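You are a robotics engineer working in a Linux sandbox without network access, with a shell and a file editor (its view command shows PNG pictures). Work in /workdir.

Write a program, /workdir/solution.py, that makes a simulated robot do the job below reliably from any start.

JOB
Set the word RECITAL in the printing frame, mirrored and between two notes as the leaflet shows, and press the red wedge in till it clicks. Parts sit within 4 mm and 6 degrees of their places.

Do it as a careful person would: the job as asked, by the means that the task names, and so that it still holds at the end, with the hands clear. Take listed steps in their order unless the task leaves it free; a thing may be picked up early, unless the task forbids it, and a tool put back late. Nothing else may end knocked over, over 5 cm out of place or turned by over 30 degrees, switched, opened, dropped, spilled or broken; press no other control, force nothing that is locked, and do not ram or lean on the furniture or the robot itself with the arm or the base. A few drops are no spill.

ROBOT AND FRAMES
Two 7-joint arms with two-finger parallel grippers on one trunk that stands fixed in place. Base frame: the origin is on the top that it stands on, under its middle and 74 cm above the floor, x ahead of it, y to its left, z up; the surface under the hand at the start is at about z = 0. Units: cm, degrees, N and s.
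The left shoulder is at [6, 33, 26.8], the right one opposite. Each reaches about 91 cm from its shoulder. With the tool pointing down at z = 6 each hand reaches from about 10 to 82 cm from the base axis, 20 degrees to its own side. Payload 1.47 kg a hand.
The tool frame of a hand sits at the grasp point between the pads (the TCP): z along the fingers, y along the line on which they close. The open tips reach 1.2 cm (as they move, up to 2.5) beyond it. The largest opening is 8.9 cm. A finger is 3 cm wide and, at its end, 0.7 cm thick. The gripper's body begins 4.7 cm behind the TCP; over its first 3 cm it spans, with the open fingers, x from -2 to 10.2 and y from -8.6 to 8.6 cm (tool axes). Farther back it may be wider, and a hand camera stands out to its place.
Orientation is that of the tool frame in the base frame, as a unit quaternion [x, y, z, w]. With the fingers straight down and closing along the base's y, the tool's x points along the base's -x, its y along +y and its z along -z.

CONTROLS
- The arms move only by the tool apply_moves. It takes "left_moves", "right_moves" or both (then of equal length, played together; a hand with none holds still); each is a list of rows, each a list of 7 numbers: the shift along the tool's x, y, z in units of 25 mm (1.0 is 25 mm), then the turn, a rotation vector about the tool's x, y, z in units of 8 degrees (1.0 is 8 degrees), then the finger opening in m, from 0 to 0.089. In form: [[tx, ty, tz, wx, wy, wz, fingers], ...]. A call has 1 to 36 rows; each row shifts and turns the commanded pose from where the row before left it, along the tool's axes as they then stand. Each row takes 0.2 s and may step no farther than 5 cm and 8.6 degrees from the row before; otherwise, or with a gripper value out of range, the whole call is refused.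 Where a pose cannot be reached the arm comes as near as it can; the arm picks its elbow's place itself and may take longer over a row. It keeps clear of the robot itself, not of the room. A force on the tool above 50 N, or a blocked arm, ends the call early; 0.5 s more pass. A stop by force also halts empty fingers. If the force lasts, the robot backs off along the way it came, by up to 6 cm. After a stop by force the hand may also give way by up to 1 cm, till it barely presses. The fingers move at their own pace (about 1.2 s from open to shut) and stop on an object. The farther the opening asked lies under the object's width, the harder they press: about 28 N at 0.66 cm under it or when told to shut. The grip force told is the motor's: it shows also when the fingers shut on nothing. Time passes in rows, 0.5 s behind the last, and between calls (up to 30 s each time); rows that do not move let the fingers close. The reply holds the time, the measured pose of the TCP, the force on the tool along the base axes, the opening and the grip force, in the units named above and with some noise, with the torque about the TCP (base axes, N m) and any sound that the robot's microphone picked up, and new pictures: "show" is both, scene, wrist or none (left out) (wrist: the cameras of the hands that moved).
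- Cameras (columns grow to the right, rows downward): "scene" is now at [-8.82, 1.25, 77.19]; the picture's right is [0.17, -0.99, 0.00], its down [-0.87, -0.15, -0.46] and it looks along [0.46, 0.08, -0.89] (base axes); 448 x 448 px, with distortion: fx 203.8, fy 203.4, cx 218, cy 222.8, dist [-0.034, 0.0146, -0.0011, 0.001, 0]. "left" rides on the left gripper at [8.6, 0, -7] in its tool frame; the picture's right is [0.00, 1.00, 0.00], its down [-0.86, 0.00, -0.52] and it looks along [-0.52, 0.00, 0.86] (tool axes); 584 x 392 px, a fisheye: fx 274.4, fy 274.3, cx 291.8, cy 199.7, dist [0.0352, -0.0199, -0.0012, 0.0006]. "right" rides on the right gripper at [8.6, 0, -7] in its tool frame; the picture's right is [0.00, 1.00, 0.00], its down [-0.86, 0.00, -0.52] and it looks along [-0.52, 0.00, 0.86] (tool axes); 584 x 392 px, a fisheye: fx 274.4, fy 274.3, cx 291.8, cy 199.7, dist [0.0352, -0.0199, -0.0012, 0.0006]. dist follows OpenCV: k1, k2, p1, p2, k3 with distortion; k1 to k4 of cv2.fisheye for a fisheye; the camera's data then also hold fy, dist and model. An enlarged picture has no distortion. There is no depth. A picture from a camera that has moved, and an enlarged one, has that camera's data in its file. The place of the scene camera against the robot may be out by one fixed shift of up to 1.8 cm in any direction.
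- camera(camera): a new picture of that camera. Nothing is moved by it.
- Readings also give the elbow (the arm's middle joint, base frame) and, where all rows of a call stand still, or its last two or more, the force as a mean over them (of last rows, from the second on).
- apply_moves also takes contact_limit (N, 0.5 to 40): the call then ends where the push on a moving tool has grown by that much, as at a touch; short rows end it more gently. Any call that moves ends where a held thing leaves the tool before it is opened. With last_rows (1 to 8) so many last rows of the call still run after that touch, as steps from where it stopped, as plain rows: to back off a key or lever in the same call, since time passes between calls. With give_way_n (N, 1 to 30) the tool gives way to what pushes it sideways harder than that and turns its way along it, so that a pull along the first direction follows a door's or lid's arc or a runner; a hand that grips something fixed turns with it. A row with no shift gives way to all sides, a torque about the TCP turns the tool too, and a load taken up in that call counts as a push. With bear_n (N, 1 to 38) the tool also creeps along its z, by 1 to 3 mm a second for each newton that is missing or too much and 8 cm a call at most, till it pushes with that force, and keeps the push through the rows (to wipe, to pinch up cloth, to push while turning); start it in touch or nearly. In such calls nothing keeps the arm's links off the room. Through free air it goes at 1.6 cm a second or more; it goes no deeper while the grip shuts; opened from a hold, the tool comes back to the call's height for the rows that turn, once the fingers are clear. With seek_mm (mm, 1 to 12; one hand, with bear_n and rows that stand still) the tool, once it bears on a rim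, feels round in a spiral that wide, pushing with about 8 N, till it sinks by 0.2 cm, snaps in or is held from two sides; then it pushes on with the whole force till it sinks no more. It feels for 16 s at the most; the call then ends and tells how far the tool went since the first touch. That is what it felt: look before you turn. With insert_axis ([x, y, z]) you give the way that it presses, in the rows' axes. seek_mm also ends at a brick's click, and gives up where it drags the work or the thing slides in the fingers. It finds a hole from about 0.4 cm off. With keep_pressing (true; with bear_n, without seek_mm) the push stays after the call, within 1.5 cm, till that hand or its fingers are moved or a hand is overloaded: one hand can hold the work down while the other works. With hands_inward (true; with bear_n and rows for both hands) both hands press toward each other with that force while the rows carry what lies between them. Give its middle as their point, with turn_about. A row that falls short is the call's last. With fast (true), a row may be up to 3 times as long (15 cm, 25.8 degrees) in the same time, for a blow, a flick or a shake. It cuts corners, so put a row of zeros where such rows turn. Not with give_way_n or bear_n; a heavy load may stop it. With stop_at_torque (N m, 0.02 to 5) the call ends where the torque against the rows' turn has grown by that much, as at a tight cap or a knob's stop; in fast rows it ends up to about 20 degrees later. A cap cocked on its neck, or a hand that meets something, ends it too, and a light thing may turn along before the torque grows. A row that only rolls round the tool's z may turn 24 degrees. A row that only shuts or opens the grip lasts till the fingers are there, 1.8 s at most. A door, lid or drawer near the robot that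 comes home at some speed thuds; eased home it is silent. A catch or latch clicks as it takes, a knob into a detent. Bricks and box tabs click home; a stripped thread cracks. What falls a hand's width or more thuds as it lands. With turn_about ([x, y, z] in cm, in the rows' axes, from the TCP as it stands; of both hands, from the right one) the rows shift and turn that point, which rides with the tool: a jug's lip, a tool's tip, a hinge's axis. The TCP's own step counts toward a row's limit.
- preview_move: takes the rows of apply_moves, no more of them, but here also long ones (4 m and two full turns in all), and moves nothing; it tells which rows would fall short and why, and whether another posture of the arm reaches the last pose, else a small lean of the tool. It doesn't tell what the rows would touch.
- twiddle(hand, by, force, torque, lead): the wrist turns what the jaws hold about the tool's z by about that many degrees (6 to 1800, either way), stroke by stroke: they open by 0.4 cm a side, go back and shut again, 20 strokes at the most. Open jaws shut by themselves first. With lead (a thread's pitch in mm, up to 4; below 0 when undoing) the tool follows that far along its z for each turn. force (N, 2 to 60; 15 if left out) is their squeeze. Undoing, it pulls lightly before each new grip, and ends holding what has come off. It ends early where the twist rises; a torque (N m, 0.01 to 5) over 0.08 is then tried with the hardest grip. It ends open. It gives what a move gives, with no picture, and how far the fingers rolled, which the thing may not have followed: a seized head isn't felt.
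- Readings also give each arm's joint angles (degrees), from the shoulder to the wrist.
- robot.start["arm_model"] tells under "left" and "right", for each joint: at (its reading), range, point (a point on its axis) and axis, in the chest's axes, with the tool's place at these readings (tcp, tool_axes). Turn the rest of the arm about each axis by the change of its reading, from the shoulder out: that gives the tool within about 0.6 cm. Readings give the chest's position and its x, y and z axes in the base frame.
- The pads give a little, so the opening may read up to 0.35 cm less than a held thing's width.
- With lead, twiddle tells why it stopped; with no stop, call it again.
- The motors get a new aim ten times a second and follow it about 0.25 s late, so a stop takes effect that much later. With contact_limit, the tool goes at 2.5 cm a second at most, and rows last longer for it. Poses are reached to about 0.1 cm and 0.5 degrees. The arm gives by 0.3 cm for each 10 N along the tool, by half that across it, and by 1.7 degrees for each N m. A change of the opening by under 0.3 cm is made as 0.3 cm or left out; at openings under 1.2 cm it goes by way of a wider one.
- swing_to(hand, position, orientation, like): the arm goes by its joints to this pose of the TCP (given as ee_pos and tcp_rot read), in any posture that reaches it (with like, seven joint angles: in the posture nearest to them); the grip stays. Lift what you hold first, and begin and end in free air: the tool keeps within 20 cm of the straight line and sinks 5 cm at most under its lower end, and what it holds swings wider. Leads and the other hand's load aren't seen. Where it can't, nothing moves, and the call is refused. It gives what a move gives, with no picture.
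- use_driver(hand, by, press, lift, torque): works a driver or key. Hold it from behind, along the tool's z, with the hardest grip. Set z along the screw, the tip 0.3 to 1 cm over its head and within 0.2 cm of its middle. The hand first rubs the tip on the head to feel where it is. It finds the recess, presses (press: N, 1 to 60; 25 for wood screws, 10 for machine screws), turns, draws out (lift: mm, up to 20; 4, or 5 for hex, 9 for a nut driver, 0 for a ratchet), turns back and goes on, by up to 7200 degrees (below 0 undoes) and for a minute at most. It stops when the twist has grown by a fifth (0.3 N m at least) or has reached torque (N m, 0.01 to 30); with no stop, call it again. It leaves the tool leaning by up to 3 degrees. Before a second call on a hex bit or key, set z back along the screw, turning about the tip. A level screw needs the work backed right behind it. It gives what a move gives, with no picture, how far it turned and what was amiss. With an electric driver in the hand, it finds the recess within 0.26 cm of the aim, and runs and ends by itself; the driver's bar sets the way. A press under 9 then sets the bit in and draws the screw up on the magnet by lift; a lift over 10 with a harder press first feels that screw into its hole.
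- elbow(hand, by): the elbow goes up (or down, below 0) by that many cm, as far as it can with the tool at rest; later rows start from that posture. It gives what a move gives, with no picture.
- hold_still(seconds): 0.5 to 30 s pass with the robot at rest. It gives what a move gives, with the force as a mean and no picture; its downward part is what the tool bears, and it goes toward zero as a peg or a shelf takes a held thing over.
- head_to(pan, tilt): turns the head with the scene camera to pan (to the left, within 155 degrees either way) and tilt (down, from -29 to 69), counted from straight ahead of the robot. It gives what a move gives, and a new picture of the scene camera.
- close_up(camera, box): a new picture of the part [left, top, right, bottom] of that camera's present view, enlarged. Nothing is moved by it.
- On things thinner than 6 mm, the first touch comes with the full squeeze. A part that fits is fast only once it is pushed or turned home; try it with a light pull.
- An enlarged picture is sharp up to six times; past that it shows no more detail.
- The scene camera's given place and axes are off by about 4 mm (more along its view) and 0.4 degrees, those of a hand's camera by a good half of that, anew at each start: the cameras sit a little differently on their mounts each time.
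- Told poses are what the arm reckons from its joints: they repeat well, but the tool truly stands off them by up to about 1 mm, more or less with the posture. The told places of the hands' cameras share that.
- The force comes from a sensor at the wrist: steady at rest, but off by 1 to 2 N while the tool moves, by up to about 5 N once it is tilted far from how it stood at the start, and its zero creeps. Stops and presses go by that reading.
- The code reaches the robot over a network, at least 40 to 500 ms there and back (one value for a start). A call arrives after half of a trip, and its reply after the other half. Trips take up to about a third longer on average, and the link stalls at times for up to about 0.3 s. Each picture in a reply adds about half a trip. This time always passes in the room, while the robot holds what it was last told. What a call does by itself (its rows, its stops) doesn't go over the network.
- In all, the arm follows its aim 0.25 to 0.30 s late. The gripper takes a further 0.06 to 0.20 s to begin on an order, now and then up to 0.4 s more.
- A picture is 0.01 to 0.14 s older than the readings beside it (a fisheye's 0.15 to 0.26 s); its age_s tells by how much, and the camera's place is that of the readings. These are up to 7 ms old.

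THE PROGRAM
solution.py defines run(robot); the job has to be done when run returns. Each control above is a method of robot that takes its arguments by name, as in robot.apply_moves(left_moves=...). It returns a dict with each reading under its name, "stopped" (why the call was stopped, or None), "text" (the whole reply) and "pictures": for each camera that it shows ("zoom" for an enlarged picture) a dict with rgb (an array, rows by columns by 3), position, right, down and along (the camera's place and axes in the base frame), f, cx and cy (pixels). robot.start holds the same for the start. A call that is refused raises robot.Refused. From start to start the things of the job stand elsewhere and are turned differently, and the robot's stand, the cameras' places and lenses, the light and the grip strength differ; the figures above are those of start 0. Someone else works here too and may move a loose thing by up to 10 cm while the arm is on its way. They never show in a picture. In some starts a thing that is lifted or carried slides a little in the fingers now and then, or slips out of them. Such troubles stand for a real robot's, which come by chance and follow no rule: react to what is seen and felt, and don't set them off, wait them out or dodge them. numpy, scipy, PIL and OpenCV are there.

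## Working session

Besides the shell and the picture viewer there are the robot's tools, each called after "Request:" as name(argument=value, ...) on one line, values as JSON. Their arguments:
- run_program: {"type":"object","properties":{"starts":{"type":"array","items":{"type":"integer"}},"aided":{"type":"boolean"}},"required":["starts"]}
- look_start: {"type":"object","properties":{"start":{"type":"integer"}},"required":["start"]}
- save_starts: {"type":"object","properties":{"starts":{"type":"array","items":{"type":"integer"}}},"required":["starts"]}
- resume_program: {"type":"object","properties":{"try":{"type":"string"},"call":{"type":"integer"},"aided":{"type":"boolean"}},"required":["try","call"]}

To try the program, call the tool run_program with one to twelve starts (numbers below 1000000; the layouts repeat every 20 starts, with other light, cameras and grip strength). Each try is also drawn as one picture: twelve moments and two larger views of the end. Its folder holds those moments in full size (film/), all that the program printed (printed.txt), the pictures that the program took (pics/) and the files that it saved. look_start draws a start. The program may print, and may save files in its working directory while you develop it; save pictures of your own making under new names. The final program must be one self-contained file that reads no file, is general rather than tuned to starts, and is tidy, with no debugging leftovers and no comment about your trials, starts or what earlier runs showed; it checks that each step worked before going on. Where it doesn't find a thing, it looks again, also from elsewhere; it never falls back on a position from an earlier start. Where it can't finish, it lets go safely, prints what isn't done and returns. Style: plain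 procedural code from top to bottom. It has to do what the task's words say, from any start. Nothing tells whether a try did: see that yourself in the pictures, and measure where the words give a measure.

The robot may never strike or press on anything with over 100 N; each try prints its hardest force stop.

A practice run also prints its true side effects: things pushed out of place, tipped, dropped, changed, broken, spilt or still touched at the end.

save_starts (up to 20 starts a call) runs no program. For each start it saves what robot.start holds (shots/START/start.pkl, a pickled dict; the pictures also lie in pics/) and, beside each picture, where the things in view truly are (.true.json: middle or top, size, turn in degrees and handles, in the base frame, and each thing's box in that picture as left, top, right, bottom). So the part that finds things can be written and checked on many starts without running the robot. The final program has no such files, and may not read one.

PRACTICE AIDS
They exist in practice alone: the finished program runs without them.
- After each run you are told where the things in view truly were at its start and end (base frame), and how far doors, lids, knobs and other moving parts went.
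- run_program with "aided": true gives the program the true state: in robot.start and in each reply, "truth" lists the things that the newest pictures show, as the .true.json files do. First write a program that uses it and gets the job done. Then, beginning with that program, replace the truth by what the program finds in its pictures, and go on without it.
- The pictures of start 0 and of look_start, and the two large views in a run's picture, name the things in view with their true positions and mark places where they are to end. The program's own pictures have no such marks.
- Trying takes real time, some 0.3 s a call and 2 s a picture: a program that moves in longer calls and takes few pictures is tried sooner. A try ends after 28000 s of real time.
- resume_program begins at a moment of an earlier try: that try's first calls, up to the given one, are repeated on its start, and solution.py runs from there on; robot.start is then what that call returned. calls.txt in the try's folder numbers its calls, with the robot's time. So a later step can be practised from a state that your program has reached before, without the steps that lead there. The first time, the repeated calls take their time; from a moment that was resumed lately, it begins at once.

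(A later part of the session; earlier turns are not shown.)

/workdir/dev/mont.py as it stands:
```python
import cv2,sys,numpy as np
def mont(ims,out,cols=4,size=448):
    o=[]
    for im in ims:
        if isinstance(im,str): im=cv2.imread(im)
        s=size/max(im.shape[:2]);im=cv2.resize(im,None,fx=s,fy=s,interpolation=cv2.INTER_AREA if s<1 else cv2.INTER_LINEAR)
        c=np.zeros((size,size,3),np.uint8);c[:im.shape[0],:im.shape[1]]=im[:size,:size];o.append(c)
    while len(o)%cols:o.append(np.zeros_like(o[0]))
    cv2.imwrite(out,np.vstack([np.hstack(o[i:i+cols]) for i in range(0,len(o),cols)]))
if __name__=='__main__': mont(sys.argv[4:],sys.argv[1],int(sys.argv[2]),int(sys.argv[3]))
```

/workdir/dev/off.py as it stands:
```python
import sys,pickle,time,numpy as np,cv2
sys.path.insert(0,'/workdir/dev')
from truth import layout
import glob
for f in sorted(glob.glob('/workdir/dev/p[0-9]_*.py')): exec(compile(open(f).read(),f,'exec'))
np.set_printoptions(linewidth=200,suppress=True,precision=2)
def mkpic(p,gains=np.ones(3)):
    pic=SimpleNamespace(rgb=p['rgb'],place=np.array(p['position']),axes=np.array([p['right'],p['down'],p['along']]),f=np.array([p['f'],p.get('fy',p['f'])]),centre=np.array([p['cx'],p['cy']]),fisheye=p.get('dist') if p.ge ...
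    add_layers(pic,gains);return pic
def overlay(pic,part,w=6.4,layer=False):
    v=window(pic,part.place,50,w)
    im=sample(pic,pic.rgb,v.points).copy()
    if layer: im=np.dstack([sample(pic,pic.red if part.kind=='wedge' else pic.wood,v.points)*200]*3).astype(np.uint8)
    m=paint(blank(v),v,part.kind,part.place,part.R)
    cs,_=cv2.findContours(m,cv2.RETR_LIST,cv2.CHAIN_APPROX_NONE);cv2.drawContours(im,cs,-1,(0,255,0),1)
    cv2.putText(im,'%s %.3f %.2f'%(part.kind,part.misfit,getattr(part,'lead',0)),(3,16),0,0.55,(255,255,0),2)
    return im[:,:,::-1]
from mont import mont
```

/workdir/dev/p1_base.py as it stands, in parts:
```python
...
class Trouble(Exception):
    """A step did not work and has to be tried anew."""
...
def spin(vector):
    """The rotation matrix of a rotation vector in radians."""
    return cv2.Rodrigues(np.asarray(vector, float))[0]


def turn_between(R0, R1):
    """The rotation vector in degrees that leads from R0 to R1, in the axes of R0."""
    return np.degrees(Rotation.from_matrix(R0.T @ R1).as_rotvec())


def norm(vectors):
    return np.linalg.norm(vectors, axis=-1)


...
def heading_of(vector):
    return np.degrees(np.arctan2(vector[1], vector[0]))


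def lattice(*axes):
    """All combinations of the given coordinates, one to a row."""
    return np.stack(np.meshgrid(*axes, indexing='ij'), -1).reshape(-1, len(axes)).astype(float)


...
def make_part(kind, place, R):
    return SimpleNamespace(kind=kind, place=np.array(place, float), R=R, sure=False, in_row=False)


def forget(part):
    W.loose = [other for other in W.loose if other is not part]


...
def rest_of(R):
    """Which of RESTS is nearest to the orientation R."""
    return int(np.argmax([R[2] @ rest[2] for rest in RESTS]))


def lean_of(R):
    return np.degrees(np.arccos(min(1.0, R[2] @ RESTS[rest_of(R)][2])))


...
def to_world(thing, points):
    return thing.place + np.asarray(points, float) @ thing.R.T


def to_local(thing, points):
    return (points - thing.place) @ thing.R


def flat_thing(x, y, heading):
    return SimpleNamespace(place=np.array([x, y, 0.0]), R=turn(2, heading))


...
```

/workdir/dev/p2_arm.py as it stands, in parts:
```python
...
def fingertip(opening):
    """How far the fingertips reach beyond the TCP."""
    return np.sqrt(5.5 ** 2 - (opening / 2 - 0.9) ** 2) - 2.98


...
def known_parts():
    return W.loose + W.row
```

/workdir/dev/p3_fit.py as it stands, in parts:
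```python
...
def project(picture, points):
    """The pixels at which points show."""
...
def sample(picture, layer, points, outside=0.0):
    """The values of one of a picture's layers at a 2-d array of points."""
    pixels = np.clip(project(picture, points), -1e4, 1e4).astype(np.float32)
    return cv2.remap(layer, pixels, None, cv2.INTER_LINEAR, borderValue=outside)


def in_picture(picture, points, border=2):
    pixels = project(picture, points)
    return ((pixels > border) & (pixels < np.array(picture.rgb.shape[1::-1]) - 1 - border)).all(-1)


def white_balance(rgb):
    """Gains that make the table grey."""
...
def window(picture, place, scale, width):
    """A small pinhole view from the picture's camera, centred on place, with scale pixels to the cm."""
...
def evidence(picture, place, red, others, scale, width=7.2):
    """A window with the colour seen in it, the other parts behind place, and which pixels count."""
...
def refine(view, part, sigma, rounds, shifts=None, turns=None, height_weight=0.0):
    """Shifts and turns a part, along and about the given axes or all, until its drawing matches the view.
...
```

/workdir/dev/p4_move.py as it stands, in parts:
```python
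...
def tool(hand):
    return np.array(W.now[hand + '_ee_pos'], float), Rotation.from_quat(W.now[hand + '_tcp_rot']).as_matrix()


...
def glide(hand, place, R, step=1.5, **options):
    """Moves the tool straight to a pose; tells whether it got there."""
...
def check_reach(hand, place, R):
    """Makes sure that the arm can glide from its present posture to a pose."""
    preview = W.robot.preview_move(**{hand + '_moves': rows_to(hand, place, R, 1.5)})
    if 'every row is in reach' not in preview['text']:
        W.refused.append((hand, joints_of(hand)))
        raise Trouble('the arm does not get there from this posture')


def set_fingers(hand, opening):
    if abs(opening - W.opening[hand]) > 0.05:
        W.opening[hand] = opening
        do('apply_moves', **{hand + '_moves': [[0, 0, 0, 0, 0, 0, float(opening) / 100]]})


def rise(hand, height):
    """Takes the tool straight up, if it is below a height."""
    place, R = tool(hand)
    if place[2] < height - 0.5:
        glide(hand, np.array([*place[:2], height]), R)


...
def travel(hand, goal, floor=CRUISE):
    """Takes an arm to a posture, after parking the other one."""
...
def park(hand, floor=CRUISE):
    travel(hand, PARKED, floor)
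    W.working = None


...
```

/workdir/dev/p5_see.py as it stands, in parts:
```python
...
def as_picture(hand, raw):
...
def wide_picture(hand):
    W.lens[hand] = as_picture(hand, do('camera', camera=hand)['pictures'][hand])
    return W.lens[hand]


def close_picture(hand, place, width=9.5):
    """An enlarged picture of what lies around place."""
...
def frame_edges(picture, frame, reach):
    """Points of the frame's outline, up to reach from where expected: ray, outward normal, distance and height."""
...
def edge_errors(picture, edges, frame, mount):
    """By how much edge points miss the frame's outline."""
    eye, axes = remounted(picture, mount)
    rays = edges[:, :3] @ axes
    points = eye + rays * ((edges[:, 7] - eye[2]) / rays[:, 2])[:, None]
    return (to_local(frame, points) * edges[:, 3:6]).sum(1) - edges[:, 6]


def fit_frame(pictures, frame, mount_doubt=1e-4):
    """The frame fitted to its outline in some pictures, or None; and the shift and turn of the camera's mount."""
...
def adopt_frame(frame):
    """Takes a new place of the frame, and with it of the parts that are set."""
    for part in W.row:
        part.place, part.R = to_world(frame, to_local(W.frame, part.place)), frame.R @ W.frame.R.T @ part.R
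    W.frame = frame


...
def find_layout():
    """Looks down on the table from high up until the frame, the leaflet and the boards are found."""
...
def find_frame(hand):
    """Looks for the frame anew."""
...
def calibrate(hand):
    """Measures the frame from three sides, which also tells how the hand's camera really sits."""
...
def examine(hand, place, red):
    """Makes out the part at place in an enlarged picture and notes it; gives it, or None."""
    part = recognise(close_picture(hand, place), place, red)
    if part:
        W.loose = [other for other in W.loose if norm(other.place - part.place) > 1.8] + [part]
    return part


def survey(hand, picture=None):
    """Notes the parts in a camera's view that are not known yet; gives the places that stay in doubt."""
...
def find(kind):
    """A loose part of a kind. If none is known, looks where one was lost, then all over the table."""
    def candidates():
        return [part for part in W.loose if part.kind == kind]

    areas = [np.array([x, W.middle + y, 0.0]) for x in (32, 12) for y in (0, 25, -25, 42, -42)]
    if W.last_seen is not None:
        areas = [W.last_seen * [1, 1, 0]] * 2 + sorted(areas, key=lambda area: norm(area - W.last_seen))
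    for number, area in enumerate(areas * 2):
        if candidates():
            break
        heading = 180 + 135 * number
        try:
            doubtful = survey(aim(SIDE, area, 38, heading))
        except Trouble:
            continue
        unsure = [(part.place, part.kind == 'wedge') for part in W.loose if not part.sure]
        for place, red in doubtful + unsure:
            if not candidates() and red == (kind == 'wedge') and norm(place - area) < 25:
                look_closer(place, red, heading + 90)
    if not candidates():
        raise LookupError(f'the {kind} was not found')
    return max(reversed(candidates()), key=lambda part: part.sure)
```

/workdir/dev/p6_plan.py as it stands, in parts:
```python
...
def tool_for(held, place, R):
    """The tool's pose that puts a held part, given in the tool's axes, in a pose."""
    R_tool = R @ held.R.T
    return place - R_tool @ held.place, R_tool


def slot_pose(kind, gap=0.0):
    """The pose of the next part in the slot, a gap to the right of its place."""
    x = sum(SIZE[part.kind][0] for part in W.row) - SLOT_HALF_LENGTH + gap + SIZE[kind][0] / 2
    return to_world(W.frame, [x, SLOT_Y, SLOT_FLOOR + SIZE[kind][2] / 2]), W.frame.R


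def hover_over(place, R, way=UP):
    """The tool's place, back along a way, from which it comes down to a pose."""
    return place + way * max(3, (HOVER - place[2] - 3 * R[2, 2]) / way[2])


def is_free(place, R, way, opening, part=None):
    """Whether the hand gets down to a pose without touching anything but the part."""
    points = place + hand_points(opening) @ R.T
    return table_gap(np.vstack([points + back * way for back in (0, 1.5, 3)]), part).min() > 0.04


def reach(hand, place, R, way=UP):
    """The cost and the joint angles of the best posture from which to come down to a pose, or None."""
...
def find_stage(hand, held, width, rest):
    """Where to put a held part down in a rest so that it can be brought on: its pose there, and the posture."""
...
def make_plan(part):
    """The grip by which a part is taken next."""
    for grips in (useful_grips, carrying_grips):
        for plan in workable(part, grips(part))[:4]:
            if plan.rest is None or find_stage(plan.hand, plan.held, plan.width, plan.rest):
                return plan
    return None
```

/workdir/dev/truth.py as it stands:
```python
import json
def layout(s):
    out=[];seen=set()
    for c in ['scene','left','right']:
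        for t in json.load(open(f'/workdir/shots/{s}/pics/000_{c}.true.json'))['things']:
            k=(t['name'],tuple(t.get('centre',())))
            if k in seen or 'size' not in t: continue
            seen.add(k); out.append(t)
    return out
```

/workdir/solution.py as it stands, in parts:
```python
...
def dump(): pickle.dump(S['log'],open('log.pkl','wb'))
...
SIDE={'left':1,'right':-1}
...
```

```bash
cd /workdir; cat > dev/p7_job.py <<'E'

# ---------------------------------------------------------------- handling the parts

SQUEEZE_BY = 1.0
ENTRY_GAP = 0.35  # a block goes down this far from its neighbour and is then slid up to it
TOUCH = 4.0


def still_held(hand):
    return W.now[hand + '_grip_width'] > W.opening[hand] + 0.35


def back_off(hand):
    place, R = tool(hand)
    rise(hand, HOVER - 3 * R[2, 2])


def pick_up(kind):
    """Looks at a part from just above its grip, takes it and lifts it."""
    part, seen_by = find(kind), None
    for _ in range(5):
        plan = make_plan(part)
        if plan is None:
            forget(part)
            W.last_seen = part.place
            raise Trouble('it offers no grip')
        hand, hover = plan.hand, hover_over(plan.place, plan.R, plan.way)
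        set_fingers(hand, plan.width + OPEN_BY)
        place, R = tool(hand)
        if seen_by == hand and norm(hover - place) < 2.5 and norm(turn_between(R, plan.R)) < 25:
            break
        travel(hand, plan.joints)
        forget(part)
        W.last_seen, seen_by = part.place, hand
        part = examine(hand, part.place, kind == 'wedge')
        if part is None or part.kind != kind:
            raise Trouble('it is not where it was seen')
    else:
        raise Trouble('its pose stays in doubt')
    glide(hand, hover, plan.R)
    check_reach(hand, plan.place, plan.R)
    forget(part)
    if not glide(hand, plan.place, plan.R, 0.4, contact_limit=TOUCH):
        raise Trouble('the fingers met something')
    set_fingers(hand, max(0.0, plan.width - SQUEEZE_BY))
    if not -0.6 < W.now[hand + '_grip_width'] - plan.width < 0.25:
        set_fingers(hand, plan.width + OPEN_BY)
        raise Trouble('the fingers did not close on it')
    W.grip = plan
    glide(hand, hover, plan.R, 1.0)


def see_held(grip):
    """Measures how the part lies in the fingers; tells whether it could be made out."""
    place, R = tool(grip.hand)
    expected = make_part(grip.held.kind, place + R @ grip.held.place, R @ grip.held.R)
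    picture = close_picture(grip.hand, expected.place, 7.5)
    if not still_held(grip.hand):
        raise Trouble('it has slipped out')
    coarse, fine = (evidence(picture, expected.place, expected.kind == 'wedge', known_parts(), scale)
                    for scale in (24, 64))
    guesses = [make_part(expected.kind, expected.place + sunk * R[:, 2], spin(np.radians(tipped) * R[:, 1]) @ expected.R)
               for sunk, tipped in lattice((0, 0.4), (0, 15, -15))]
    rough = min([refine(coarse, guess, 0.15, 8, turns=[R[:, 1]]) for guess in guesses], key=lambda part: part.error)
    seen = refine(fine, rough, 0.05, 10, turns=[R[:, 1]])
    if seen.misfit < 0.06:
        grip.held = make_part(seen.kind, (seen.place - place) @ R, R.T @ seen.R)
    return seen.misfit < 0.06


def let_go(grip, by):
    set_fingers(grip.hand, grip.width + by)
    W.grip = None
    back_off(grip.hand)


def put_down(grip):
    """Puts the held part on a free spot, from where it is taken anew."""
    hand = grip.hand
    stage = find_stage(hand, grip.held, grip.width, grip.rest)
    if stage is None:
        raise Trouble('there is no place to put it down')
    part, joints = stage
    travel(hand, joints)
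    see_held(grip)
    place, R = tool_for(grip.held, part.place, part.R)
    glide(hand, hover_over(place, R), R)
    check_reach(hand, place, R)
    glide(hand, place + 1.2 * UP, R, 0.5, contact_limit=TOUCH)
    if tool(hand)[0][2] < place[2] + 1.5:
        glide(hand, place, R, 0.2, contact_limit=TOUCH)
    if tool(hand)[0][2] > place[2] + 0.9 or not still_held(hand):
        W.blocked.append(part.place)
        raise Trouble('it met something on its way down')
    let_go(grip, OPEN_BY)
    W.loose.append(part)


def follow_frame(hand):
    """Measures the frame from above the slot; looks for it if it is not there."""
    frame, _ = fit_frame([wide_picture(hand)], W.frame)
    if frame is None:
        find_frame(hand)
        raise Trouble('the frame is not where it was')
    adopt_frame(frame)


def lower_into_slot(grip, nudge):
    """Brings the held part down in the slot, nudged across it; gives the tool's pose at the part's place, or None."""
    hand, kind = grip.hand, grip.held.kind
    follow_frame(hand)
    made_out = see_held(grip)
    along, across = W.frame.R[:, 0], W.frame.R[:, 1]
    place, R = tool_for(grip.held, *slot_pose(kind))
    lifts = [lift for lift in np.arange(0.05, 0.6, 0.1) if is_free(place + lift * UP + 0.2 * along, R, UP, grip.width)]
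    if not made_out or not lifts:
        grip.rest = RESTS[0]
        raise Trouble('it has shifted too far in the fingers')
    place = place + lifts[0] * UP + nudge * across
    entry = place + (0.1 if kind == 'wedge' else ENTRY_GAP) * along
    over_rim = entry + (FRAME_TOP - SLOT_FLOOR + 0.3 - lifts[0]) * UP
    glide(hand, hover_over(entry, R), R)
    check_reach(hand, entry, R)
    if glide(hand, over_rim, R, 0.5, contact_limit=TOUCH):
        glide(hand, entry, R, 0.15, contact_limit=TOUCH)
    if not still_held(hand):
        raise Trouble('it has slipped out')
    if tool(hand)[0][2] < over_rim[2] - 0.85:
        return np.array([*place[:2], max(place[2], tool(hand)[0][2])]), R
    back_off(hand)
    return None


def seen_in_slot(hand, part):
    """A part that should be in the slot as a picture shows it there, or None."""
    picture = close_picture(hand, part.place + UP, 7.5)
    others = [other for other in known_parts() if other is not part]
    for scale, sigma in ((24, 0.13), (64, 0.05)):
        part = refine(evidence(picture, part.place, part.kind == 'wedge', others, scale), part, sigma, 8)
    return part if part.misfit < 0.08 else None


def is_in_place(part, place, sunk=0.3):
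    off = (part.place - place) @ W.frame.R
    return (abs(off) < [0.3, 0.2, sunk]).all() and norm(turn_between(W.frame.R, part.R)) < 6


def set_in_slot(grip):
    """Sets the held part at the end of the row and checks that it sits there."""
    hand, kind = grip.hand, grip.held.kind
    found = reach(hand, *tool_for(grip.held, *slot_pose(kind)))
    if found is None:
        grip.rest = RESTS[0]
        raise Trouble('this grip does not reach the slot')
    travel(hand, found[1])
    for nudge in (0, 0, 0.12, -0.12):
        pose = lower_into_slot(grip, nudge)
        if pose:
            break
    else:
        grip.rest = RESTS[0]
        raise Trouble('it does not enter the slot')
    if kind != 'wedge':
        glide(hand, pose[0] - 0.1 * W.frame.R[:, 0], pose[1], 0.12, contact_limit=TOUCH)
    let_go(grip, 0.8)
    part = make_part(kind, *slot_pose(kind))
    W.last_seen = part.place
    follow_frame(hand)
    part = make_part(kind, *slot_pose(kind))
    seen = seen_in_slot(hand, part)
    if kind != 'wedge' and (seen is None or not is_in_place(seen, part.place)):
        W.loose += [seen] if seen else []
        raise Trouble('it does not sit right')
    part.in_row = True
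    W.row.append(part)
    W.last_seen = None


def set_next(kind):
    """Works on a part until it is in the row, starting anew wherever something goes wrong."""
    count = len(W.row)
    for _ in range(24):
        try:
            if W.grip is None:
                pick_up(kind)
            elif not still_held(W.grip.hand):
                raise Trouble('it has slipped out')
            elif W.grip.rest is None:
                set_in_slot(W.grip)
            else:
                W.last_seen = None
                put_down(W.grip)
        except Trouble as trouble:
            print(f'{kind}: {trouble}')
            if W.grip and not still_held(W.grip.hand):
                W.last_seen = tool(W.grip.hand)[0]
                let_go(W.grip, OPEN_BY)
            if W.working:
                back_off(W.working)
        if len(W.row) > count:
            return
    raise Trouble(f'the {kind} could not be set')


def press_wedge():
    wedge = W.row[-1]
    top = to_world(W.frame, to_local(W.frame, wedge.place) + [0.1, 0, 1.7])
    hand = W.working
    R = tool(hand)[1]
    set_fingers(hand, 0.0)
    glide(hand, top + (fingertip(0) + 2) * UP, R)
    glide(hand, top + (fingertip(0) - 0.5) * UP, R, 0.15, contact_limit=TOUCH)
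    print('touch', tool(hand)[0] - top - fingertip(0) * UP)
    for force in (10, 20, 30, 38):
        reply = do('apply_moves', **{hand + '_moves': [[0] * 7] * 8}, bear_n=force)
        print(force, tool(hand)[0] - top - fingertip(0) * UP, reply['text'])
        if 'click' in reply['text']:
            break
    back_off(hand)


# ---------------------------------------------------------------- the job

def get_ready(robot):
    """Parks the arms, finds the things on the table and measures the cameras' mounts."""
    vars(W).update(robot=robot, now=dict(robot.start), opening={hand: 8.9 for hand in SIDE}, working=None, grip=None,
                   mount={hand: np.zeros(6) for hand in SIDE}, gains={}, lens={}, refused=[], blocked=[],
                   frame=None, leaflet=None, boards=[], loose=[], row=[], middle=0.0, last_seen=None)
    for hand in SIDE:
        W.lens[hand] = as_picture(hand, robot.start['pictures'][hand])
        rise(hand, 38)
        set_fingers(hand, 4.7)
    for hand in SIDE:
        park(hand, LEAFLET_HEIGHT + 3)
    hand, picture = find_layout()
    survey(hand, picture)
    for hand in ('right', 'left'):
        if W.working != hand:
            survey(hand)
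    calibrate('left')
    calibrate('right')
    survey('left')


def run(robot):
    try:
        get_ready(robot)
        for kind in STEPS:
            set_next(kind)
        press_wedge()
        park(W.working)
    except (Trouble, LookupError) as trouble:
        print('Not done:', trouble)
E
python3 - <<'E'
s=open('/workdir/dev/p5_see.py').read()
s=s.replace('''    if W.last_seen is not None:
        areas = [W.last_seen * [1, 1, 0]] * 2 + sorted(areas, key=lambda area: norm(area - W.last_seen))
    for number, area in enumerate(areas * 2):
        if candidates():
            break
''','''    if W.last_seen is not None:
        areas = [W.last_seen * [1, 1, 0]] * 2 + sorted(areas, key=lambda area: norm(area - W.last_seen))
    for number, area in enumerate(areas * 2):
        if candidates() and W.last_seen is None:
            break
        W.last_seen = None
''')
open('/workdir/dev/p5_see.py','w').write(s)
E
cat > dev/hook.py <<'E'


# ---- development hooks
import time as _time, pickle as _pickle, traceback as _tb
np.set_printoptions(linewidth=200, suppress=True, precision=2)
_LOG = []
_N = [0]
_KN = {'music': 'note', 'red': 'wedge'}
def _truth(kind, place):
    best = None
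    for t in W.now.get('truth') or []:
        n = t['name'].split()
        k = _KN.get(n[0]) or (n[1].upper() if n[0] == 'letter' else t['name'])
        if k == kind and 'centre' in t:
            d = norm(np.array(t['centre']) - place)
            if best is None or d < best[0]:
                best = (d, t)
    return '' if best is None else 'TRUE %s yaw %s tilt %s' % (best[1]['centre'], best[1]['yaw'], best[1]['tilt'])
def _show(p):
    if p is None:
        return 'None'
    c = p.place + (0.15 * p.R[:, 2] if p.kind != 'wedge' else 0)
    return '%s %s yaw %.1f rest %d lean %.1f misfit %.3f sure %s %s' % (p.kind, c, heading_of(p.R[:, 0]) if rest_of(p.R) not in (1, 2) else heading_of(p.R[:, 2]), rest_of(p.R), lean_of(p.R), getattr(p, 'misfit', -1), p.sure, _truth(p.kind, p.place))
def _say(*a):
    print('[%d %.0f]' % (_N[0], W.now.get('clock', 0)), *a)
def _state():
    return {k: v for k, v in vars(W).items() if k not in ('robot', 'now', 'lens')}
def _wrap(name, after):
    f = globals()[name]
    def g(*a, **k):
        r = f(*a, **k)
        after(r, *a, **k)
        return r
    globals()[name] = g
class _Robot:
    def __init__(self, robot):
        self._r = robot
        self.start, self.Refused = robot.start, robot.Refused
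    def __getattr__(self, name):
        def f(**k):
            _N[0] += 1
            try:
                r = getattr(self._r, name)(**k)
            except self.Refused as e:
                _say('REFUSED', name, e, np.array(k.get('like', 0)))
                raise
            if r.get('stopped'):
                h = W.working or 'left'
                _say('  stopped', name, r['stopped'][:70], r.get(h + '_ee_pos'), r.get(h + '_wrist_force'))
            for line in r['text'].split('\n'):
                if 'sound' in line or 'heard' in line or 'out of reach' in line or 'fall short' in line:
                    _say('  text:', line[:200])
            if name in ('camera', 'close_up'):
                _LOG.append(dict(n=_N[0], name=name, args=k, now={a: b for a, b in {**W.now, **r}.items() if a not in ('pictures', 'text', 'arm_model')}, state=_pickle.dumps(_state())))
            return r
        return f
_wrap('examine', lambda r, hand, place, red: _say('examine', hand[0], place, 'd%.0f' % norm(tool(hand)[0] - place), '->', _show(r)))
_wrap('make_plan', lambda r, part: _say('plan', part.kind, r and (r.hand, 'set' if r.rest is None else 'rest%d' % rest_of(r.rest), 'cost %.1f tilt %.0f' % (r.cost, np.degrees(np.arcsin(r.R[2, 0]))), r.joints.round())))
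def _held(r, g):
    p, R = tool(g.hand)
    _say('held', r, g.held.place, turn_between(g.R0, g.held.R), 'planned', g.p0, 'width %.2f' % W.now[g.hand + '_grip_width'], _show(make_part(g.held.kind, p + R @ g.held.place, R @ g.held.R)))
_wrap('see_held', _held)
def _picked(r, kind):
    W.grip.p0, W.grip.R0 = W.grip.held.place, W.grip.held.R
_wrap('pick_up', _picked)
def _fr(r, pics, frame, doubt=0):
    f, m = r
    _say('frame', f and (f.place[:2], '%.2f' % heading_of(f.R[:, 0]), len(f.misses), 'med %.3f in %.2f' % (np.median(f.misses), (f.misses < 0.08).mean())), m if doubt else '', _truth('printing frame', frame.place))
_wrap('fit_frame', _fr)
_wrap('find_layout', lambda r: _say('layout', [(t.place[:2], round(heading_of(t.R[:, 0]), 1), round(t.score, 2)) for t in [W.frame, W.leaflet] + W.boards]))
_wrap('seen_in_slot', lambda r, hand, part: _say('in slot', r and ((r.place - part.place) @ W.frame.R, turn_between(W.frame.R, r.R)), _show(r)))
_wrap('lower_into_slot', lambda r, g, nudge: _say('lowered', nudge, r and (tool(g.hand)[0] - r[0]) @ W.frame.R, 'z %.2f' % tool(g.hand)[0][2], W.now[g.hand + '_wrist_force']))
_run = run
def run(robot):
    t = _time.time()
    try:
        _run(_Robot(robot))
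    except Exception:
        print(_tb.format_exc())
    _say('real time %.0f' % (_time.time() - t))
    _pickle.dump(_LOG, open('log.pkl', 'wb'))
E
cat > dev/build.sh <<'E'
#!/bin/bash
cd /workdir
cat dev/p[0-9]_*.py > solution.py
[ "$1" = dev ] && cat dev/hook.py >> solution.py
python3 -c "import ast;ast.parse(open('solution.py').read())" && wc -l solution.py
E
chmod +x dev/build.sh; dev/build.sh dev; python3 -m pyflakes solution.py 2>/dev/null | head
```

```text
1465 solution.py
```

Request:
run_program(starts=[0], aided=true)

```text
start 0: the program ran to its end; ended at 116 s after 57 calls; force stops 0; side effects: none; picture: runs/008_start0/film.png
truly, at the start (base frame, cm): printing frame middle [22.4, 5.3, 0.8], turned -110.0 degrees; music note block middle [36.5, 28.7, 1.8], turned 112.0 degrees; letter l block middle [18.5, -11.8, 1.8], turned 85.0 degrees; letter a block middle [37.9, 22.9, 1.8], turned -45.0 degrees; letter t block middle [19.8, 36.3, 1.8], turned -158.0 degrees; letter i block middle [38.3, 37.4, 1.8], turned 124.0 degrees; letter c block middle [40.0, -18.3, 1.7], turned 78.0 degrees; letter e block middle [20.0, -20.8, 1.8], turned 111.0 degrees; letter r block middle [21.9, 24.4, 1.8], turned -119.0 degrees; music note block middle [28.7, -16.3, 1.8], turned 73.0 degrees; red locking wedge middle [26.9, -23.8, 1.4], turned 180.0 degrees; type setting leaflet middle [54.9, -4.9, 13.3], turned -91.0 degrees; letter f block middle [28.3, 26.0, 1.8], turned -97.0 degrees; second type board middle [28.5, -20.5, 0.3], turned -90.0 degrees; first type board middle [28.8, 30.0, 0.3], turned -97.0 degrees; blue paint bottle middle [63.0, 33.1, 7.8], turned -68.0 degrees
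truly, at the end (base frame, cm): printing frame middle [22.4, 5.3, 0.8], turned -110.0 degrees; music note block middle [36.5, 28.7, 1.8], turned 112.0 degrees; letter l block middle [18.5, -11.8, 1.8], turned 85.0 degrees; letter a block middle [37.9, 22.9, 1.8], turned -45.0 degrees; letter t block middle [19.8, 36.3, 1.8], turned -158.0 degrees; letter i block middle [38.3, 37.4, 1.8], turned 124.0 degrees; letter c block middle [40.0, -18.3, 1.7], turned 78.0 degrees; letter e block middle [20.0, -20.8, 1.8], turned 111.0 degrees; letter r block middle [21.9, 24.4, 1.8], turned -119.0 degrees; music note block middle [28.7, -16.3, 1.8], turned 73.0 degrees; red locking wedge middle [26.9, -23.8, 1.4], turned 180.0 degrees; letter f block middle [28.3, 26.0, 1.8], turned -97.0 degrees; type setting leaflet middle [54.9, -4.9, 13.3], turned -91.0 degrees
-4.84]), np.float64(-92.2), np.float64(0.4)), (array([28.83, 30.27]), np.float64(-7.2), np.float64(0.38)), (array([ 28.33, -20.23]), np.float64(0.0), np.float64(0.39))]
[11 22] examine l [ 18.4  -11.59   1.8 ] d42 -> L [ 18.48 -11.55   1.75] yaw 85.1 rest 0 lean 0.0 misfit 0.012 sure True TRUE [18.5, -11.8, 1.8] yaw 85.0 tilt 0
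[12 22] examine l [ 19.8  -20.59   1.8 ] d46 -> E [ 19.94 -20.61   1.75] yaw 110.6 rest 0 lean 0.0 misfit 0.008 sure True TRUE [20.0, -20.8, 1.8] yaw 111.0 tilt 0
[13 22] examine l [19.6  36.61  1.8 ] d50 -> T [19.85 37.28  1.15] yaw -158.1 rest 0 lean 0.0 misfit 0.007 sure True TRUE [19.8, 36.3, 1.8] yaw -158.0 tilt 0
[14 22] examine l [21.8  24.61  1.8 ] d43 -> R [21.95 24.95  1.75] yaw -118.6 rest 0 lean 0.0 misfit 0.009 sure True TRUE [21.9, 24.4, 1.8] yaw -119.0 tilt 0
[15 22] examine l [28.2  26.21  1.8 ] d44 -> F [28.43 26.51  1.75] yaw -96.7 rest 0 lean 0.0 misfit 0.007 sure True TRUE [28.3, 26.0, 1.8] yaw -97.0 tilt 0
[16 22] examine l [ 28.4  -16.19   1.8 ] d44 -> note [ 28.73 -16.1    1.75] yaw 72.5 rest 0 lean 0.0 misfit 0.007 sure True TRUE [28.7, -16.3, 1.8] yaw 73.0 tilt 0
[17 22] examine l [34.4  57.81  1.8 ] d66 -> A [34.15 56.73  2.67] yaw 53.9 rest 5 lean 28.1 misfit 0.083 sure False TRUE [37.9, 22.9, 1.8] yaw -45.0 tilt 0
[18 22] examine l [36.4  28.81  1.8 ] d47 -> note [36.68 29.23  1.75] yaw 112.8 rest 0 lean 0.0 misfit 0.005 sure True TRUE [36.5, 28.7, 1.8] yaw 112.0 tilt 0
[19 22] examine l [37.8  23.21  1.8 ] d44 -> A [38.13 23.39  1.75] yaw -44.6 rest 0 lean 0.0 misfit 0.004 sure True TRUE [37.9, 22.9, 1.8] yaw -45.0 tilt 0
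[20 22] examine l [38.2  37.61  1.8 ] d52 -> I [38.8  38.47  1.15] yaw 124.3 rest 0 lean 0.0 misfit 0.006 sure True TRUE [38.3, 37.4, 1.8] yaw 124.0 tilt 0
[21 22] examine l [ 39.6  -18.19   1.8 ] d47 -> L [ 39.81 -17.78   2.25] yaw 79.5 rest 0 lean 18.7 misfit 0.080 sure False TRUE [18.5, -11.8, 1.8] yaw 85.0 tilt 0
[22 22] examine l [59.   40.61  1.8 ] d63 -> A [60.48 40.44  2.11] yaw 10.8 rest 5 lean 17.7 misfit 0.088 sure False TRUE [37.9, 22.9, 1.8] yaw -45.0 tilt 0
[23 22] examine l [ 26.8  -23.59   1.8 ] d48 -> wedge [ 26.92 -23.61   1.4 ] yaw 1.0 rest 2 lean 0.0 misfit 0.002 sure True TRUE [26.9, -23.8, 1.4] yaw 180.0 tilt 90
[32 60] frame None None TRUE [22.4, 5.3, 0.8] yaw -110.0 tilt 0
[43 83] frame None None TRUE [22.4, 5.3, 0.8] yaw -110.0 tilt 0
[54 107] frame None None TRUE [22.4, 5.3, 0.8] yaw -110.0 tilt 0
Not done: the frame could not be measured
[57 115] real time 94
```

```bash
cd /workdir; wc -l dev/p*.py; ls runs/008_start0/pics | tr '\n' ' '; cat runs/008_start0/calls.txt | head -40; cat runs/008_start0/pics/0*_left.json | tail -30; cat >> dev/off.py <<'E'
import json
class Replay:
    def __init__(self,run):
        self.dir=glob.glob('/workdir/runs/%03d_*'%run)[0]
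        self.log={e['n']:e for e in pickle.load(open(self.dir+'/log.pkl','rb'))}
    def at(self,n):
        e=self.log[n];vars(W).update(pickle.loads(e['state']));W.now=e['now']
        hand=e['args']['camera']
        f=glob.glob(self.dir+'/pics/%03d_*.json'%n)
        f=[x for x in f if 'true' not in x][0]
        raw=json.load(open(f));raw['rgb']=cv2.imread(f[:-4]+'png')[:,:,::-1].copy()
        raw=raw if 'position' in raw else {**raw,**raw.get('camera',{})}
        return hand,as_picture(hand,raw)
E
```

```text
  189 dev/p1_base.py
  177 dev/p2_arm.py
  225 dev/p3_fit.py
  102 dev/p4_move.py
  292 dev/p5_see.py
  146 dev/p6_plan.py
  253 dev/p7_job.py
 1384 total
000_left.json 000_left.png 000_right.json 000_right.png 000_scene.json 000_scene.png 013_left.json 013_left.png 014_zoom.json 014_zoom.png 015_zoom.json 015_zoom.png 016_zoom.json 016_zoom.png 017_zoom.json 017_zoom.png 019_zoom.json 019_zoom.png 020_zoom.json 020_zoom.png 021_zoom.json 021_zoom.png 022_zoom.json 022_zoom.png 024_zoom.json 024_zoom.png 025_zoom.json 025_zoom.png 026_zoom.json 026_zoom.png 027_zoom.json 027_zoom.png 029_zoom.json 029_zoom.png 030_right.json 030_right.png 034_left.json 034_left.png 037_left.json 037_left.png 041_left.json 041_left.png 045_left.json 045_left.png 049_left.json 049_left.png 051_left.json 051_left.png 055_left.json 055_left.png 059_left.json 059_left.png 063_left.json 063_left.png 066_left.json 066_left.png 070_left.json 070_left.png 074_left.json 074_left.png 1 2.0 s apply_moves
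2 3.8 s apply_moves
3 6.4 s apply_moves
4 8.3 s apply_moves
5 11.1 s swing_to
6 13.8 s swing_to
7 16.2 s swing_to
8 18.8 s swing_to
9 22.5 s swing_to
10 22.9 s camera
11 24.3 s close_up
12 25.9 s close_up
13 27.4 s close_up
14 29.1 s close_up
15 30.6 s close_up
16 32.2 s close_up
17 33.8 s close_up
18 35.4 s close_up
19 36.9 s close_up
20 38.5 s close_up
21 40.0 s close_up
22 41.6 s close_up
23 43.1 s close_up
24 44.0 s camera
25 47.0 s swing_to
26 49.8 s swing_to
27 50.3 s camera
28 53.4 s swing_to
29 53.8 s camera
30 56.9 s swing_to
31 59.7 s swing_to
32 60.1 s camera
33 64.0 s swing_to
34 67.5 s swing_to
35 67.9 s camera
36 71.2 s swing_to
37 73.9 s swing_to
38 74.4 s camera
39 77.3 s swing_to
40 77.7 s camera
{"position": [30.72, 24.6, 36.43], "right": [0.0002, 1.0, -0.0006], "down": [0.8566, 0.0003, 0.516], "along": [0.516, -0.0006, -0.8566], "f": 274.4, "cx": 291.8, "cy": 199.7, "fy": 274.3, "dist": [0.0352, -0.0199, -0.0012, 0.0006], "model": "fisheye", "age_s": 0.236}{"position": [17.43, 5.19, 48.7], "right": [0.0008, 1.0, -0.0037], "down": [0.9331, 0.0006, 0.3597], "along": [0.3597, -0.0037, -0.9331], "f": 274.4, "cx": 291.8, "cy": 199.7, "fy": 274.3, "dist": [0.0352, -0.0199, -0.0012, 0.0006], "model": "fisheye", "age_s": 0.228}{"position": [36.87, 0.27, 27.37], "right": [-0.3512, -0.9364, -0.0006], "down": [-0.7988, 0.2993, 0.5218], "along": [-0.4885, 0.1837, -0.853], "f": 274.4, "cx": 291.8, "cy": 199.7, "fy": 274.3, "dist": [0.0352, -0.0199, -0.0012, 0.0006], "model": "fisheye", "age_s": 0.22}{"position": [18.59, -4.37, 19.72], "right": [-0.9357, 0.3527, 0.0018], "down": [0.3028, 0.8009, 0.5165], "along": [0.1808, 0.4839, -0.8563], "f": 274.4, "cx": 291.8, "cy": 199.7, "fy": 274.3, "dist": [0.0352, -0.0199, -0.0012, 0.0006], "model": "fisheye", "age_s": 0.213}{"position":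 [26.21, 15.83, 19.69], "right": [0.9366, -0.3506, 0.0009], "down": [-0.3002, -0.8007, 0.5184], "along": [-0.181, -0.4857, -0.8552], "f": 274.4, "cx": 291.8, "cy": 199.7, "fy": 274.3, "dist": [0.0352, -0.0199, -0.0012, 0.0006], "model": "fisheye", "age_s": 0.23}{"position": [17.4, 5.11, 48.59], "right": [-0.0017, 1.0, -0.0027], "down": [0.9319, 0.0025, 0.3626], "along": [0.3626, -0.0018, -0.9319], "f": 274.4, "cx": 291.8, "cy": 199.7, "fy": 274.3, "dist": [0.0352, -0.0199, -0.0012, 0.0006], "model": "fisheye", "age_s": 0.226}{"position": [36.8, 0.3, 27.46], "right": [-0.3523, -0.9359, -0.002], "down": [-0.8021, 0.3007, 0.516], "along": [-0.4824, 0.1835, -0.8566], "f": 274.4, "cx": 291.8, "cy": 199.7, "fy": 274.3, "dist": [0.0352, -0.0199, -0.0012, 0.0006], "model": "fisheye", "age_s": 0.219}{"position": [18.65, -4.43, 19.69], "right": [-0.937, 0.3494, 0.0021], "down": [0.2997, 0.8006, 0.5189], "along": [0.1796, 0.4868, -0.8548], "f": 274.4, "cx": 291.8, "cy": 199.7, "fy": 274.3, "dist": [0.0352, -0.0199, -0.0012, 0.0006], "model": "fisheye", "age_s": 0.233}{"position": [26.21, 15.85, 19.65], "right": [0.9359, -0.3521, -0.0015], "down": [-0.3002, -0.8, 0.5194], "along": [-0.1842, -0.4857, -0.8545], "f": 274.4, "cx": 291.8, "cy": 199.7, "fy": 274.3, "dist": [0.0352, -0.0199, -0.0012, 0.0006], "model": "fisheye", "age_s": 0.22}{"position": [17.36, 5.16, 48.62], "right": [-0.0024, 1.0, -0.0008], "down": [0.9327, 0.0026, 0.3608], "along": [0.3608, 0.0001, -0.9327], "f": 274.4, "cx": 291.8, "cy": 199.7, "fy": 274.3, "dist": [0.0352, -0.0199, -0.0012, 0.0006], "model": "fisheye", "age_s": 0.236}{"position": [36.83, 0.33, 27.42], "right": [-0.3509, -0.9364, 0.0011], "down": [-0.8006, 0.3007, 0.5183], "along": [-0.4856, 0.181, -0.8552], "f": 274.4, "cx": 291.8, "cy": 199.7, "fy":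 274.3, "dist": [0.0352, -0.0199, -0.0012, 0.0006], "model": "fisheye", "age_s": 0.23}{"position": [18.61, -4.33, 19.67], "right": [-0.9363, 0.3512, -0.0029], "down": [0.2996, 0.803, 0.5153], "along": [0.1833, 0.4815, -0.8571], "f": 274.4, "cx": 291.8, "cy": 199.7, "fy": 274.3, "dist": [0.0352, -0.0199, -0.0012, 0.0006], "model": "fisheye", "age_s": 0.209}{"position": [26.17, 15.84, 19.73], "right": [0.9365, -0.3508, 0.0003], "down": [-0.3008, -0.8022, 0.5156], "along": [-0.1807, -0.483, -0.8568], "f": 274.4, "cx": 291.8, "cy": 199.7, "fy": 274.3, "dist": [0.0352, -0.0199, -0.0012, 0.0006], "model": "fisheye", "age_s": 0.217}{"position": [17.45, 5.13, 48.65], "right": [-0.0029, 1.0, -0.0014], "down": [0.9325, 0.0032, 0.3611], "along": [0.3611, -0.0002, -0.9325], "f": 274.4, "cx": 291.8, "cy": 199.7, "fy": 274.3, "dist": [0.0352, -0.0199, -0.0012, 0.0006], "model": "fisheye", "age_s": 0.215}
```

```bash
cd /workdir; df -h . | tail -1; python3 - <<'E'
s=open('dev/off.py').read()
s=s.replace("""        f=glob.glob(self.dir+'/pics/%03d_*.json'%n)
        f=[x for x in f if 'true' not in x][0]
""","""        fs=sorted([x for x in glob.glob(self.dir+'/pics/*.json') if 'true' not in x and '/000_' not in x],key=lambda x:int(x.split('/')[-1].split('_')[0]))
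        f=fs[sorted(self.log).index(n)]
""")
open('dev/off.py','w').write(s)
E
cat > /tmp/t3.py <<'E'
exec(open('/workdir/dev/off.py').read())
r=Replay(8)
ims=[]
for n in (10,27,29,32):
    h,p=r.at(n)
    im=p.rgb[:,:,::-1].copy()
    if n>10:
        e=frame_edges(p,W.frame,0.9);print(n,len(e),W.frame.place,heading_of(W.frame.R[:,0]))
        print(np.percentile(edge_errors(p,e,W.frame,np.zeros(6)),[10,30,50,70,90]) if len(e) else '')
        for u in project(p,p.place+e[:,:3]@p.axes): cv2.circle(im,tuple(np.rint(u).astype(int)),1,(0,0,255),-1)
    ims+=[im,np.dstack([p.blue,p.wood,p.red]).__mul__(255).astype(np.uint8)]
    print(W.gains)
cv2.imwrite('/workdir/v/z.png',np.vstack([np.hstack(ims[i:i+2]) for i in range(0,8,2)]))
E
python3 /tmp/t3.py
```

```text
/dev/vda        252G  1.5G   80G   2% /
{'left': array([0.98, 1.01, 1.01], dtype=float32), 'right': array([1.02, 1.  , 0.98], dtype=float32)}
27 23 [22.4  5.6  0. ] -110.66666666666669
[0.19 0.24 0.26 0.26 0.3 ]
{'left': array([0.98, 1.01, 1.01], dtype=float32), 'right': array([1.02, 1.  , 0.98], dtype=float32)}
29 50 [22.4  5.6  0. ] -110.66666666666669
[-0.22 -0.09  0.27  0.31  0.35]
{'left': array([0.98, 1.01, 1.01], dtype=float32), 'right': array([1.02, 1.  , 0.98], dtype=float32)}
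32 148 [22.4  5.6  0. ] -110.66666666666669
[-0.18 -0.16 -0.15 -0.02  0.19]
{'left': array([0.98, 1.01, 1.01], dtype=float32), 'right': array([1.02, 1.  , 0.98], dtype=float32)}
```

View /workdir/v/z.png

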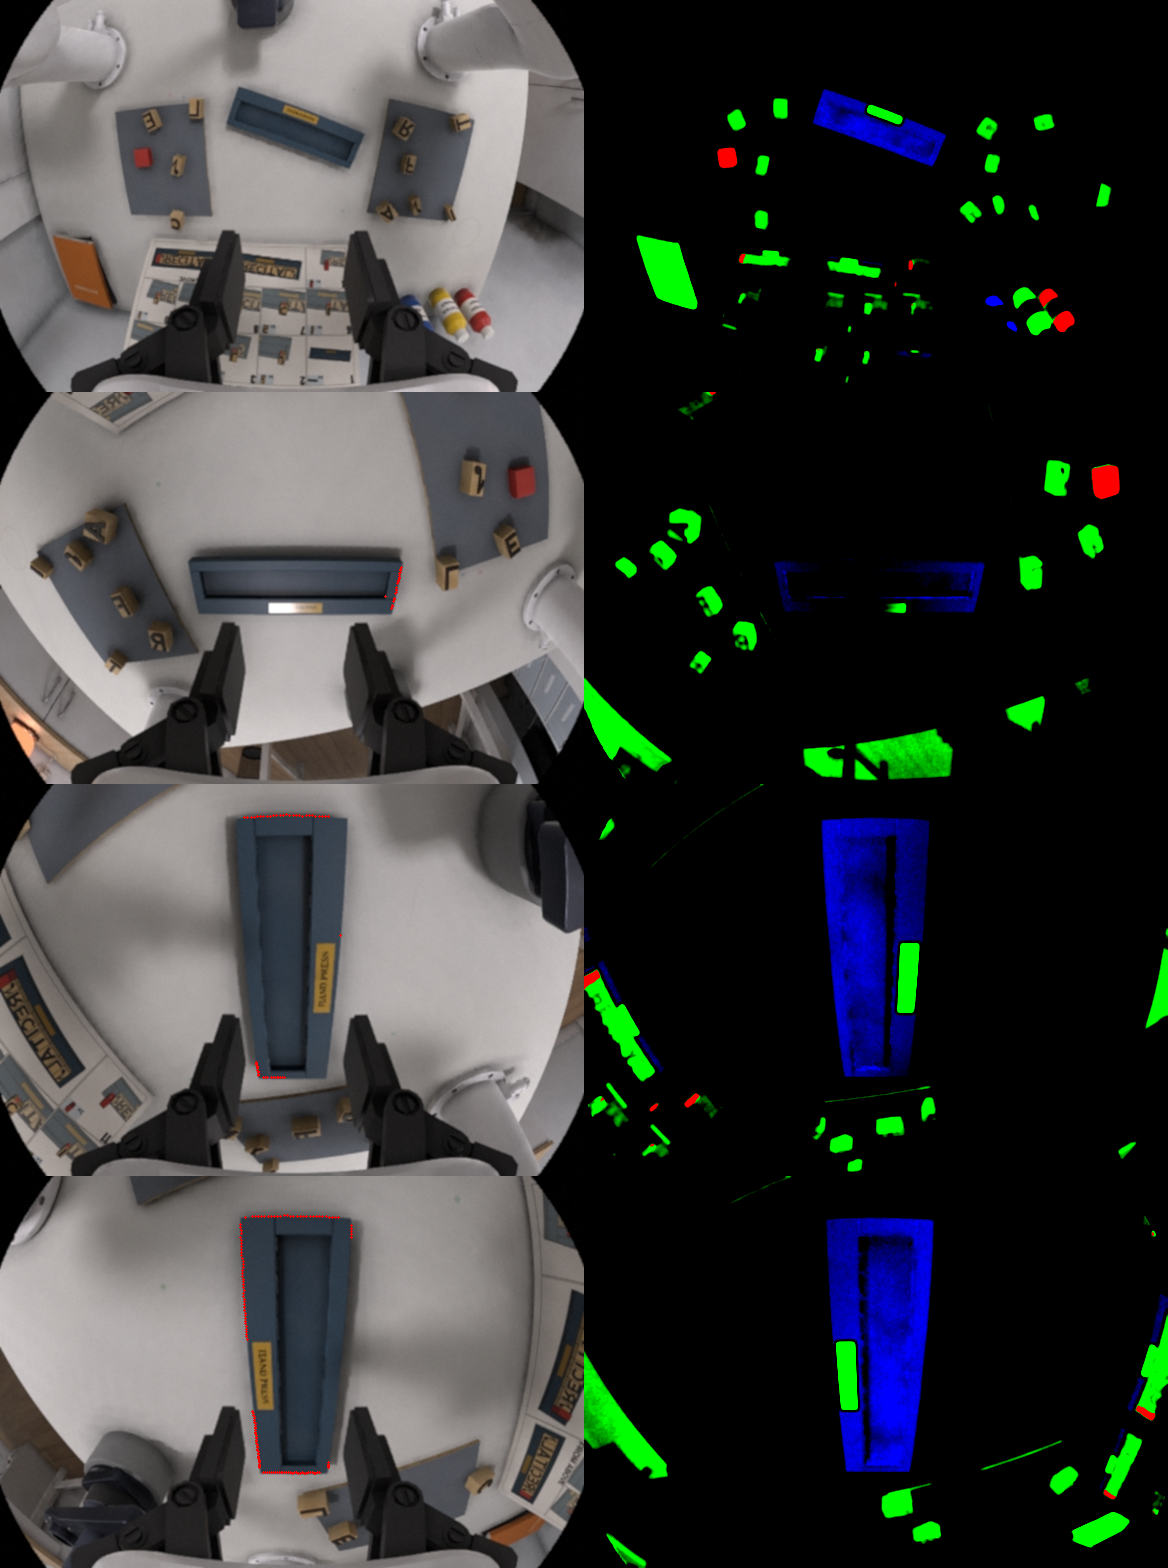

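```bash
cd /workdir; cat > /tmp/t3.py <<'E'
exec(open('/workdir/dev/off.py').read())
r=Replay(8)
ims=[]
for n,pl in ((21,[39.6,-18.2,1.8]),(13,[19.6,36.6,1.8]),(20,[38.2,37.6,1.8]),(17,[34.4,57.8,1.8])):
    h,p=r.at(n)
    v=window(p,np.array(pl),50,7)
    ims+=[sample(p,p.rgb,v.points)[:,:,::-1],np.dstack([sample(p,p.wood,v.points)*255]*3).astype(np.uint8)]
mont(ims,'/workdir/v/z.png',4,350)
# colour statistics
sys.argv=['x']
for s in range(20):
    L=layout(s);g=lambda n:[t for t in L if n in t['name']]
    F=flat_thing(*g('frame')[0]['centre'][:2],g('frame')[0]['yaw'])
    st=pickle.load(open(f'/workdir/shots/{s}/start.pkl','rb'))
    for c in SIDE:
        gains=white_balance(st['pictures'][c]['rgb']);p=mkpic(st['pictures'][c],gains)
        rgb=cv2.GaussianBlur((p.rgb*gains).astype(np.float32),(0,0),1)
        P=to_world(F,rim(FRAME_HALF-[0.6,0.6],1.6))[None]
        if in_picture(p,P).mean()<0.5: continue
        v=sample(p,rgb,P)[0][in_picture(p,P)[0]]
        w=(v[:,0]-v[:,2])/(v[:,0]+v[:,2]+30)
        out=''
        for b in g('board'):
            B=flat_thing(*b['centre'][:2],b['yaw']+90);Q=to_world(B,rim(BOARD_HALF-2,0.6))[None]
            if in_picture(p,Q).mean()>0.5:
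                u=np.median(sample(p,rgb,Q)[0][in_picture(p,Q)[0]],0);out+=' board %s w %.3f'%(u.round(),(u[0]-u[2])/(u[0]+u[2]+30))
        print(s,c,gains,'frame',np.median(v,0).round(),'w',np.percentile(w,[20,50,70]),'table %.0f'%np.percentile(p.light,70),out)
E
python3 /tmp/t3.py
```

```text
0 left [0.98 1.01 1.01] frame [44. 57. 69.] w [-0.18 -0.17 -0.16] table 142  board [70. 73. 79.] w -0.048 board [57. 60. 65.] w -0.054
1 right [0.97 1.   1.03] frame [45. 54. 60.] w [-0.13 -0.11 -0.01] table 121  board [49. 51. 55.] w -0.047
2 right [0.96 1.   1.04] frame [58. 70. 81.] w [-0.15 -0.14 -0.14] table 159  board [77. 77. 82.] w -0.027 board [80. 84. 80.] w 0.001
3 right [0.98 0.98 1.04] frame [55. 65. 71.] w [-0.13 -0.11 -0.11] table 125  board [61. 64. 69.] w -0.052 board [63. 66. 69.] w -0.042
4 right [0.94 0.99 1.08] frame [59. 72. 82.] w [-0.15 -0.14 -0.13] table 160  board [75. 77. 78.] w -0.020 board [82. 86. 91.] w -0.048
5 right [1.02 0.98 1.  ] frame [105. 104. 104.] w [-0.05 -0.    0.  ] table 132 
6 left [1.04 1.   0.97] frame [41. 54. 64.] w [-0.19 -0.19 -0.17] table 139  board [61. 64. 68.] w -0.042 board [64. 69. 72.] w -0.048
6 right [1.02 0.99 0.99] frame [62. 68. 77.] w [-0.12 -0.08 -0.07] table 139  board [65. 68. 74.] w -0.053
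7 left [0.95 0.99 1.06] frame [53. 68. 80.] w [-0.18 -0.17 -0.17] table 176  board [78. 82. 88.] w -0.049 board [83. 88. 94.] w -0.055
7 right [0.98 0.99 1.03] frame [74. 86. 96.] w [-0.13 -0.12 -0.12] table 154  board [86. 91. 97.] w -0.053
8 left [1.01 0.98 1.01] frame [49. 58. 65.] w [-0.15 -0.13 -0.1 ] table 155  board [ 95. 100. 106.] w -0.050
9 left [0.95 1.   1.05] frame [47. 58. 70.] w [-0.17 -0.16 -0.16] table 147  board [75. 78. 83.] w -0.038 board [67. 70. 77.] w -0.057
9 right [0.99 1.   1.02] frame [65. 75. 85.] w [-0.11 -0.11 -0.11] table 140  board [72. 74. 78.] w -0.036
10 right [1.02 0.99 0.99] frame [60. 72. 83.] w [-0.13 -0.13 -0.11] table 136  board [73. 76. 82.] w -0.046
11 right [0.99 0.98 1.03] frame [63. 73. 82.] w [-0.13 -0.13 -0.12] table 138  board [79. 82. 87.] w -0.043
12 right [0.99 1.01 1.01] frame [76. 87. 98.] w [-0.11 -0.11 -0.03] table 152  board [74. 78. 83.] w -0.048
13 right [0.98 0.99 1.03] frame [64. 74. 81.] w [-0.15 -0.11 -0.11] table 153  board [79. 82. 89.] w -0.052 board [73. 76. 81.] w -0.042
15 left [0.97 0.99 1.04] frame [42. 54. 65.] w [-0.17 -0.16 -0.13] table 140  board [72. 76. 81.] w -0.046 board [59. 63. 69.] w -0.067
15 right [0.97 1.   1.03] frame [52. 62. 72.] w [-0.14 -0.13 -0.13] table 114  board [65. 69. 74.] w -0.057
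16 right [0.93 0.99 1.09] frame [52. 62. 71.] w [-0.14 -0.13 -0.12] table 129  board [65. 68. 73.] w -0.048 board [60. 63. 68.] w -0.053
17 left [1.01 1.   0.98] frame [52. 67. 78.] w [-0.18 -0.18 -0.08] table 155  board [74. 76. 81.] w -0.036 board [75. 81. 88.] w -0.068
17 right [1.02 0.99 0.99] frame [78. 92. 96.] w [-0.16 -0.12 -0.12] table 169  board [87. 89. 96.] w -0.045 board [ 90.  95. 104.] w -0.062
18 left [0.99 0.99 1.02] frame [55. 72. 84.] w [-0.18 -0.18 -0.17] table 175  board [86. 90. 96.] w -0.045 board [76. 81. 89.] w -0.064
19 left [0.95 1.01 1.04] frame [69. 66. 63.] w [-0.1  -0.03 -0.02] table 136  board [72. 76. 80.] w -0.043
```

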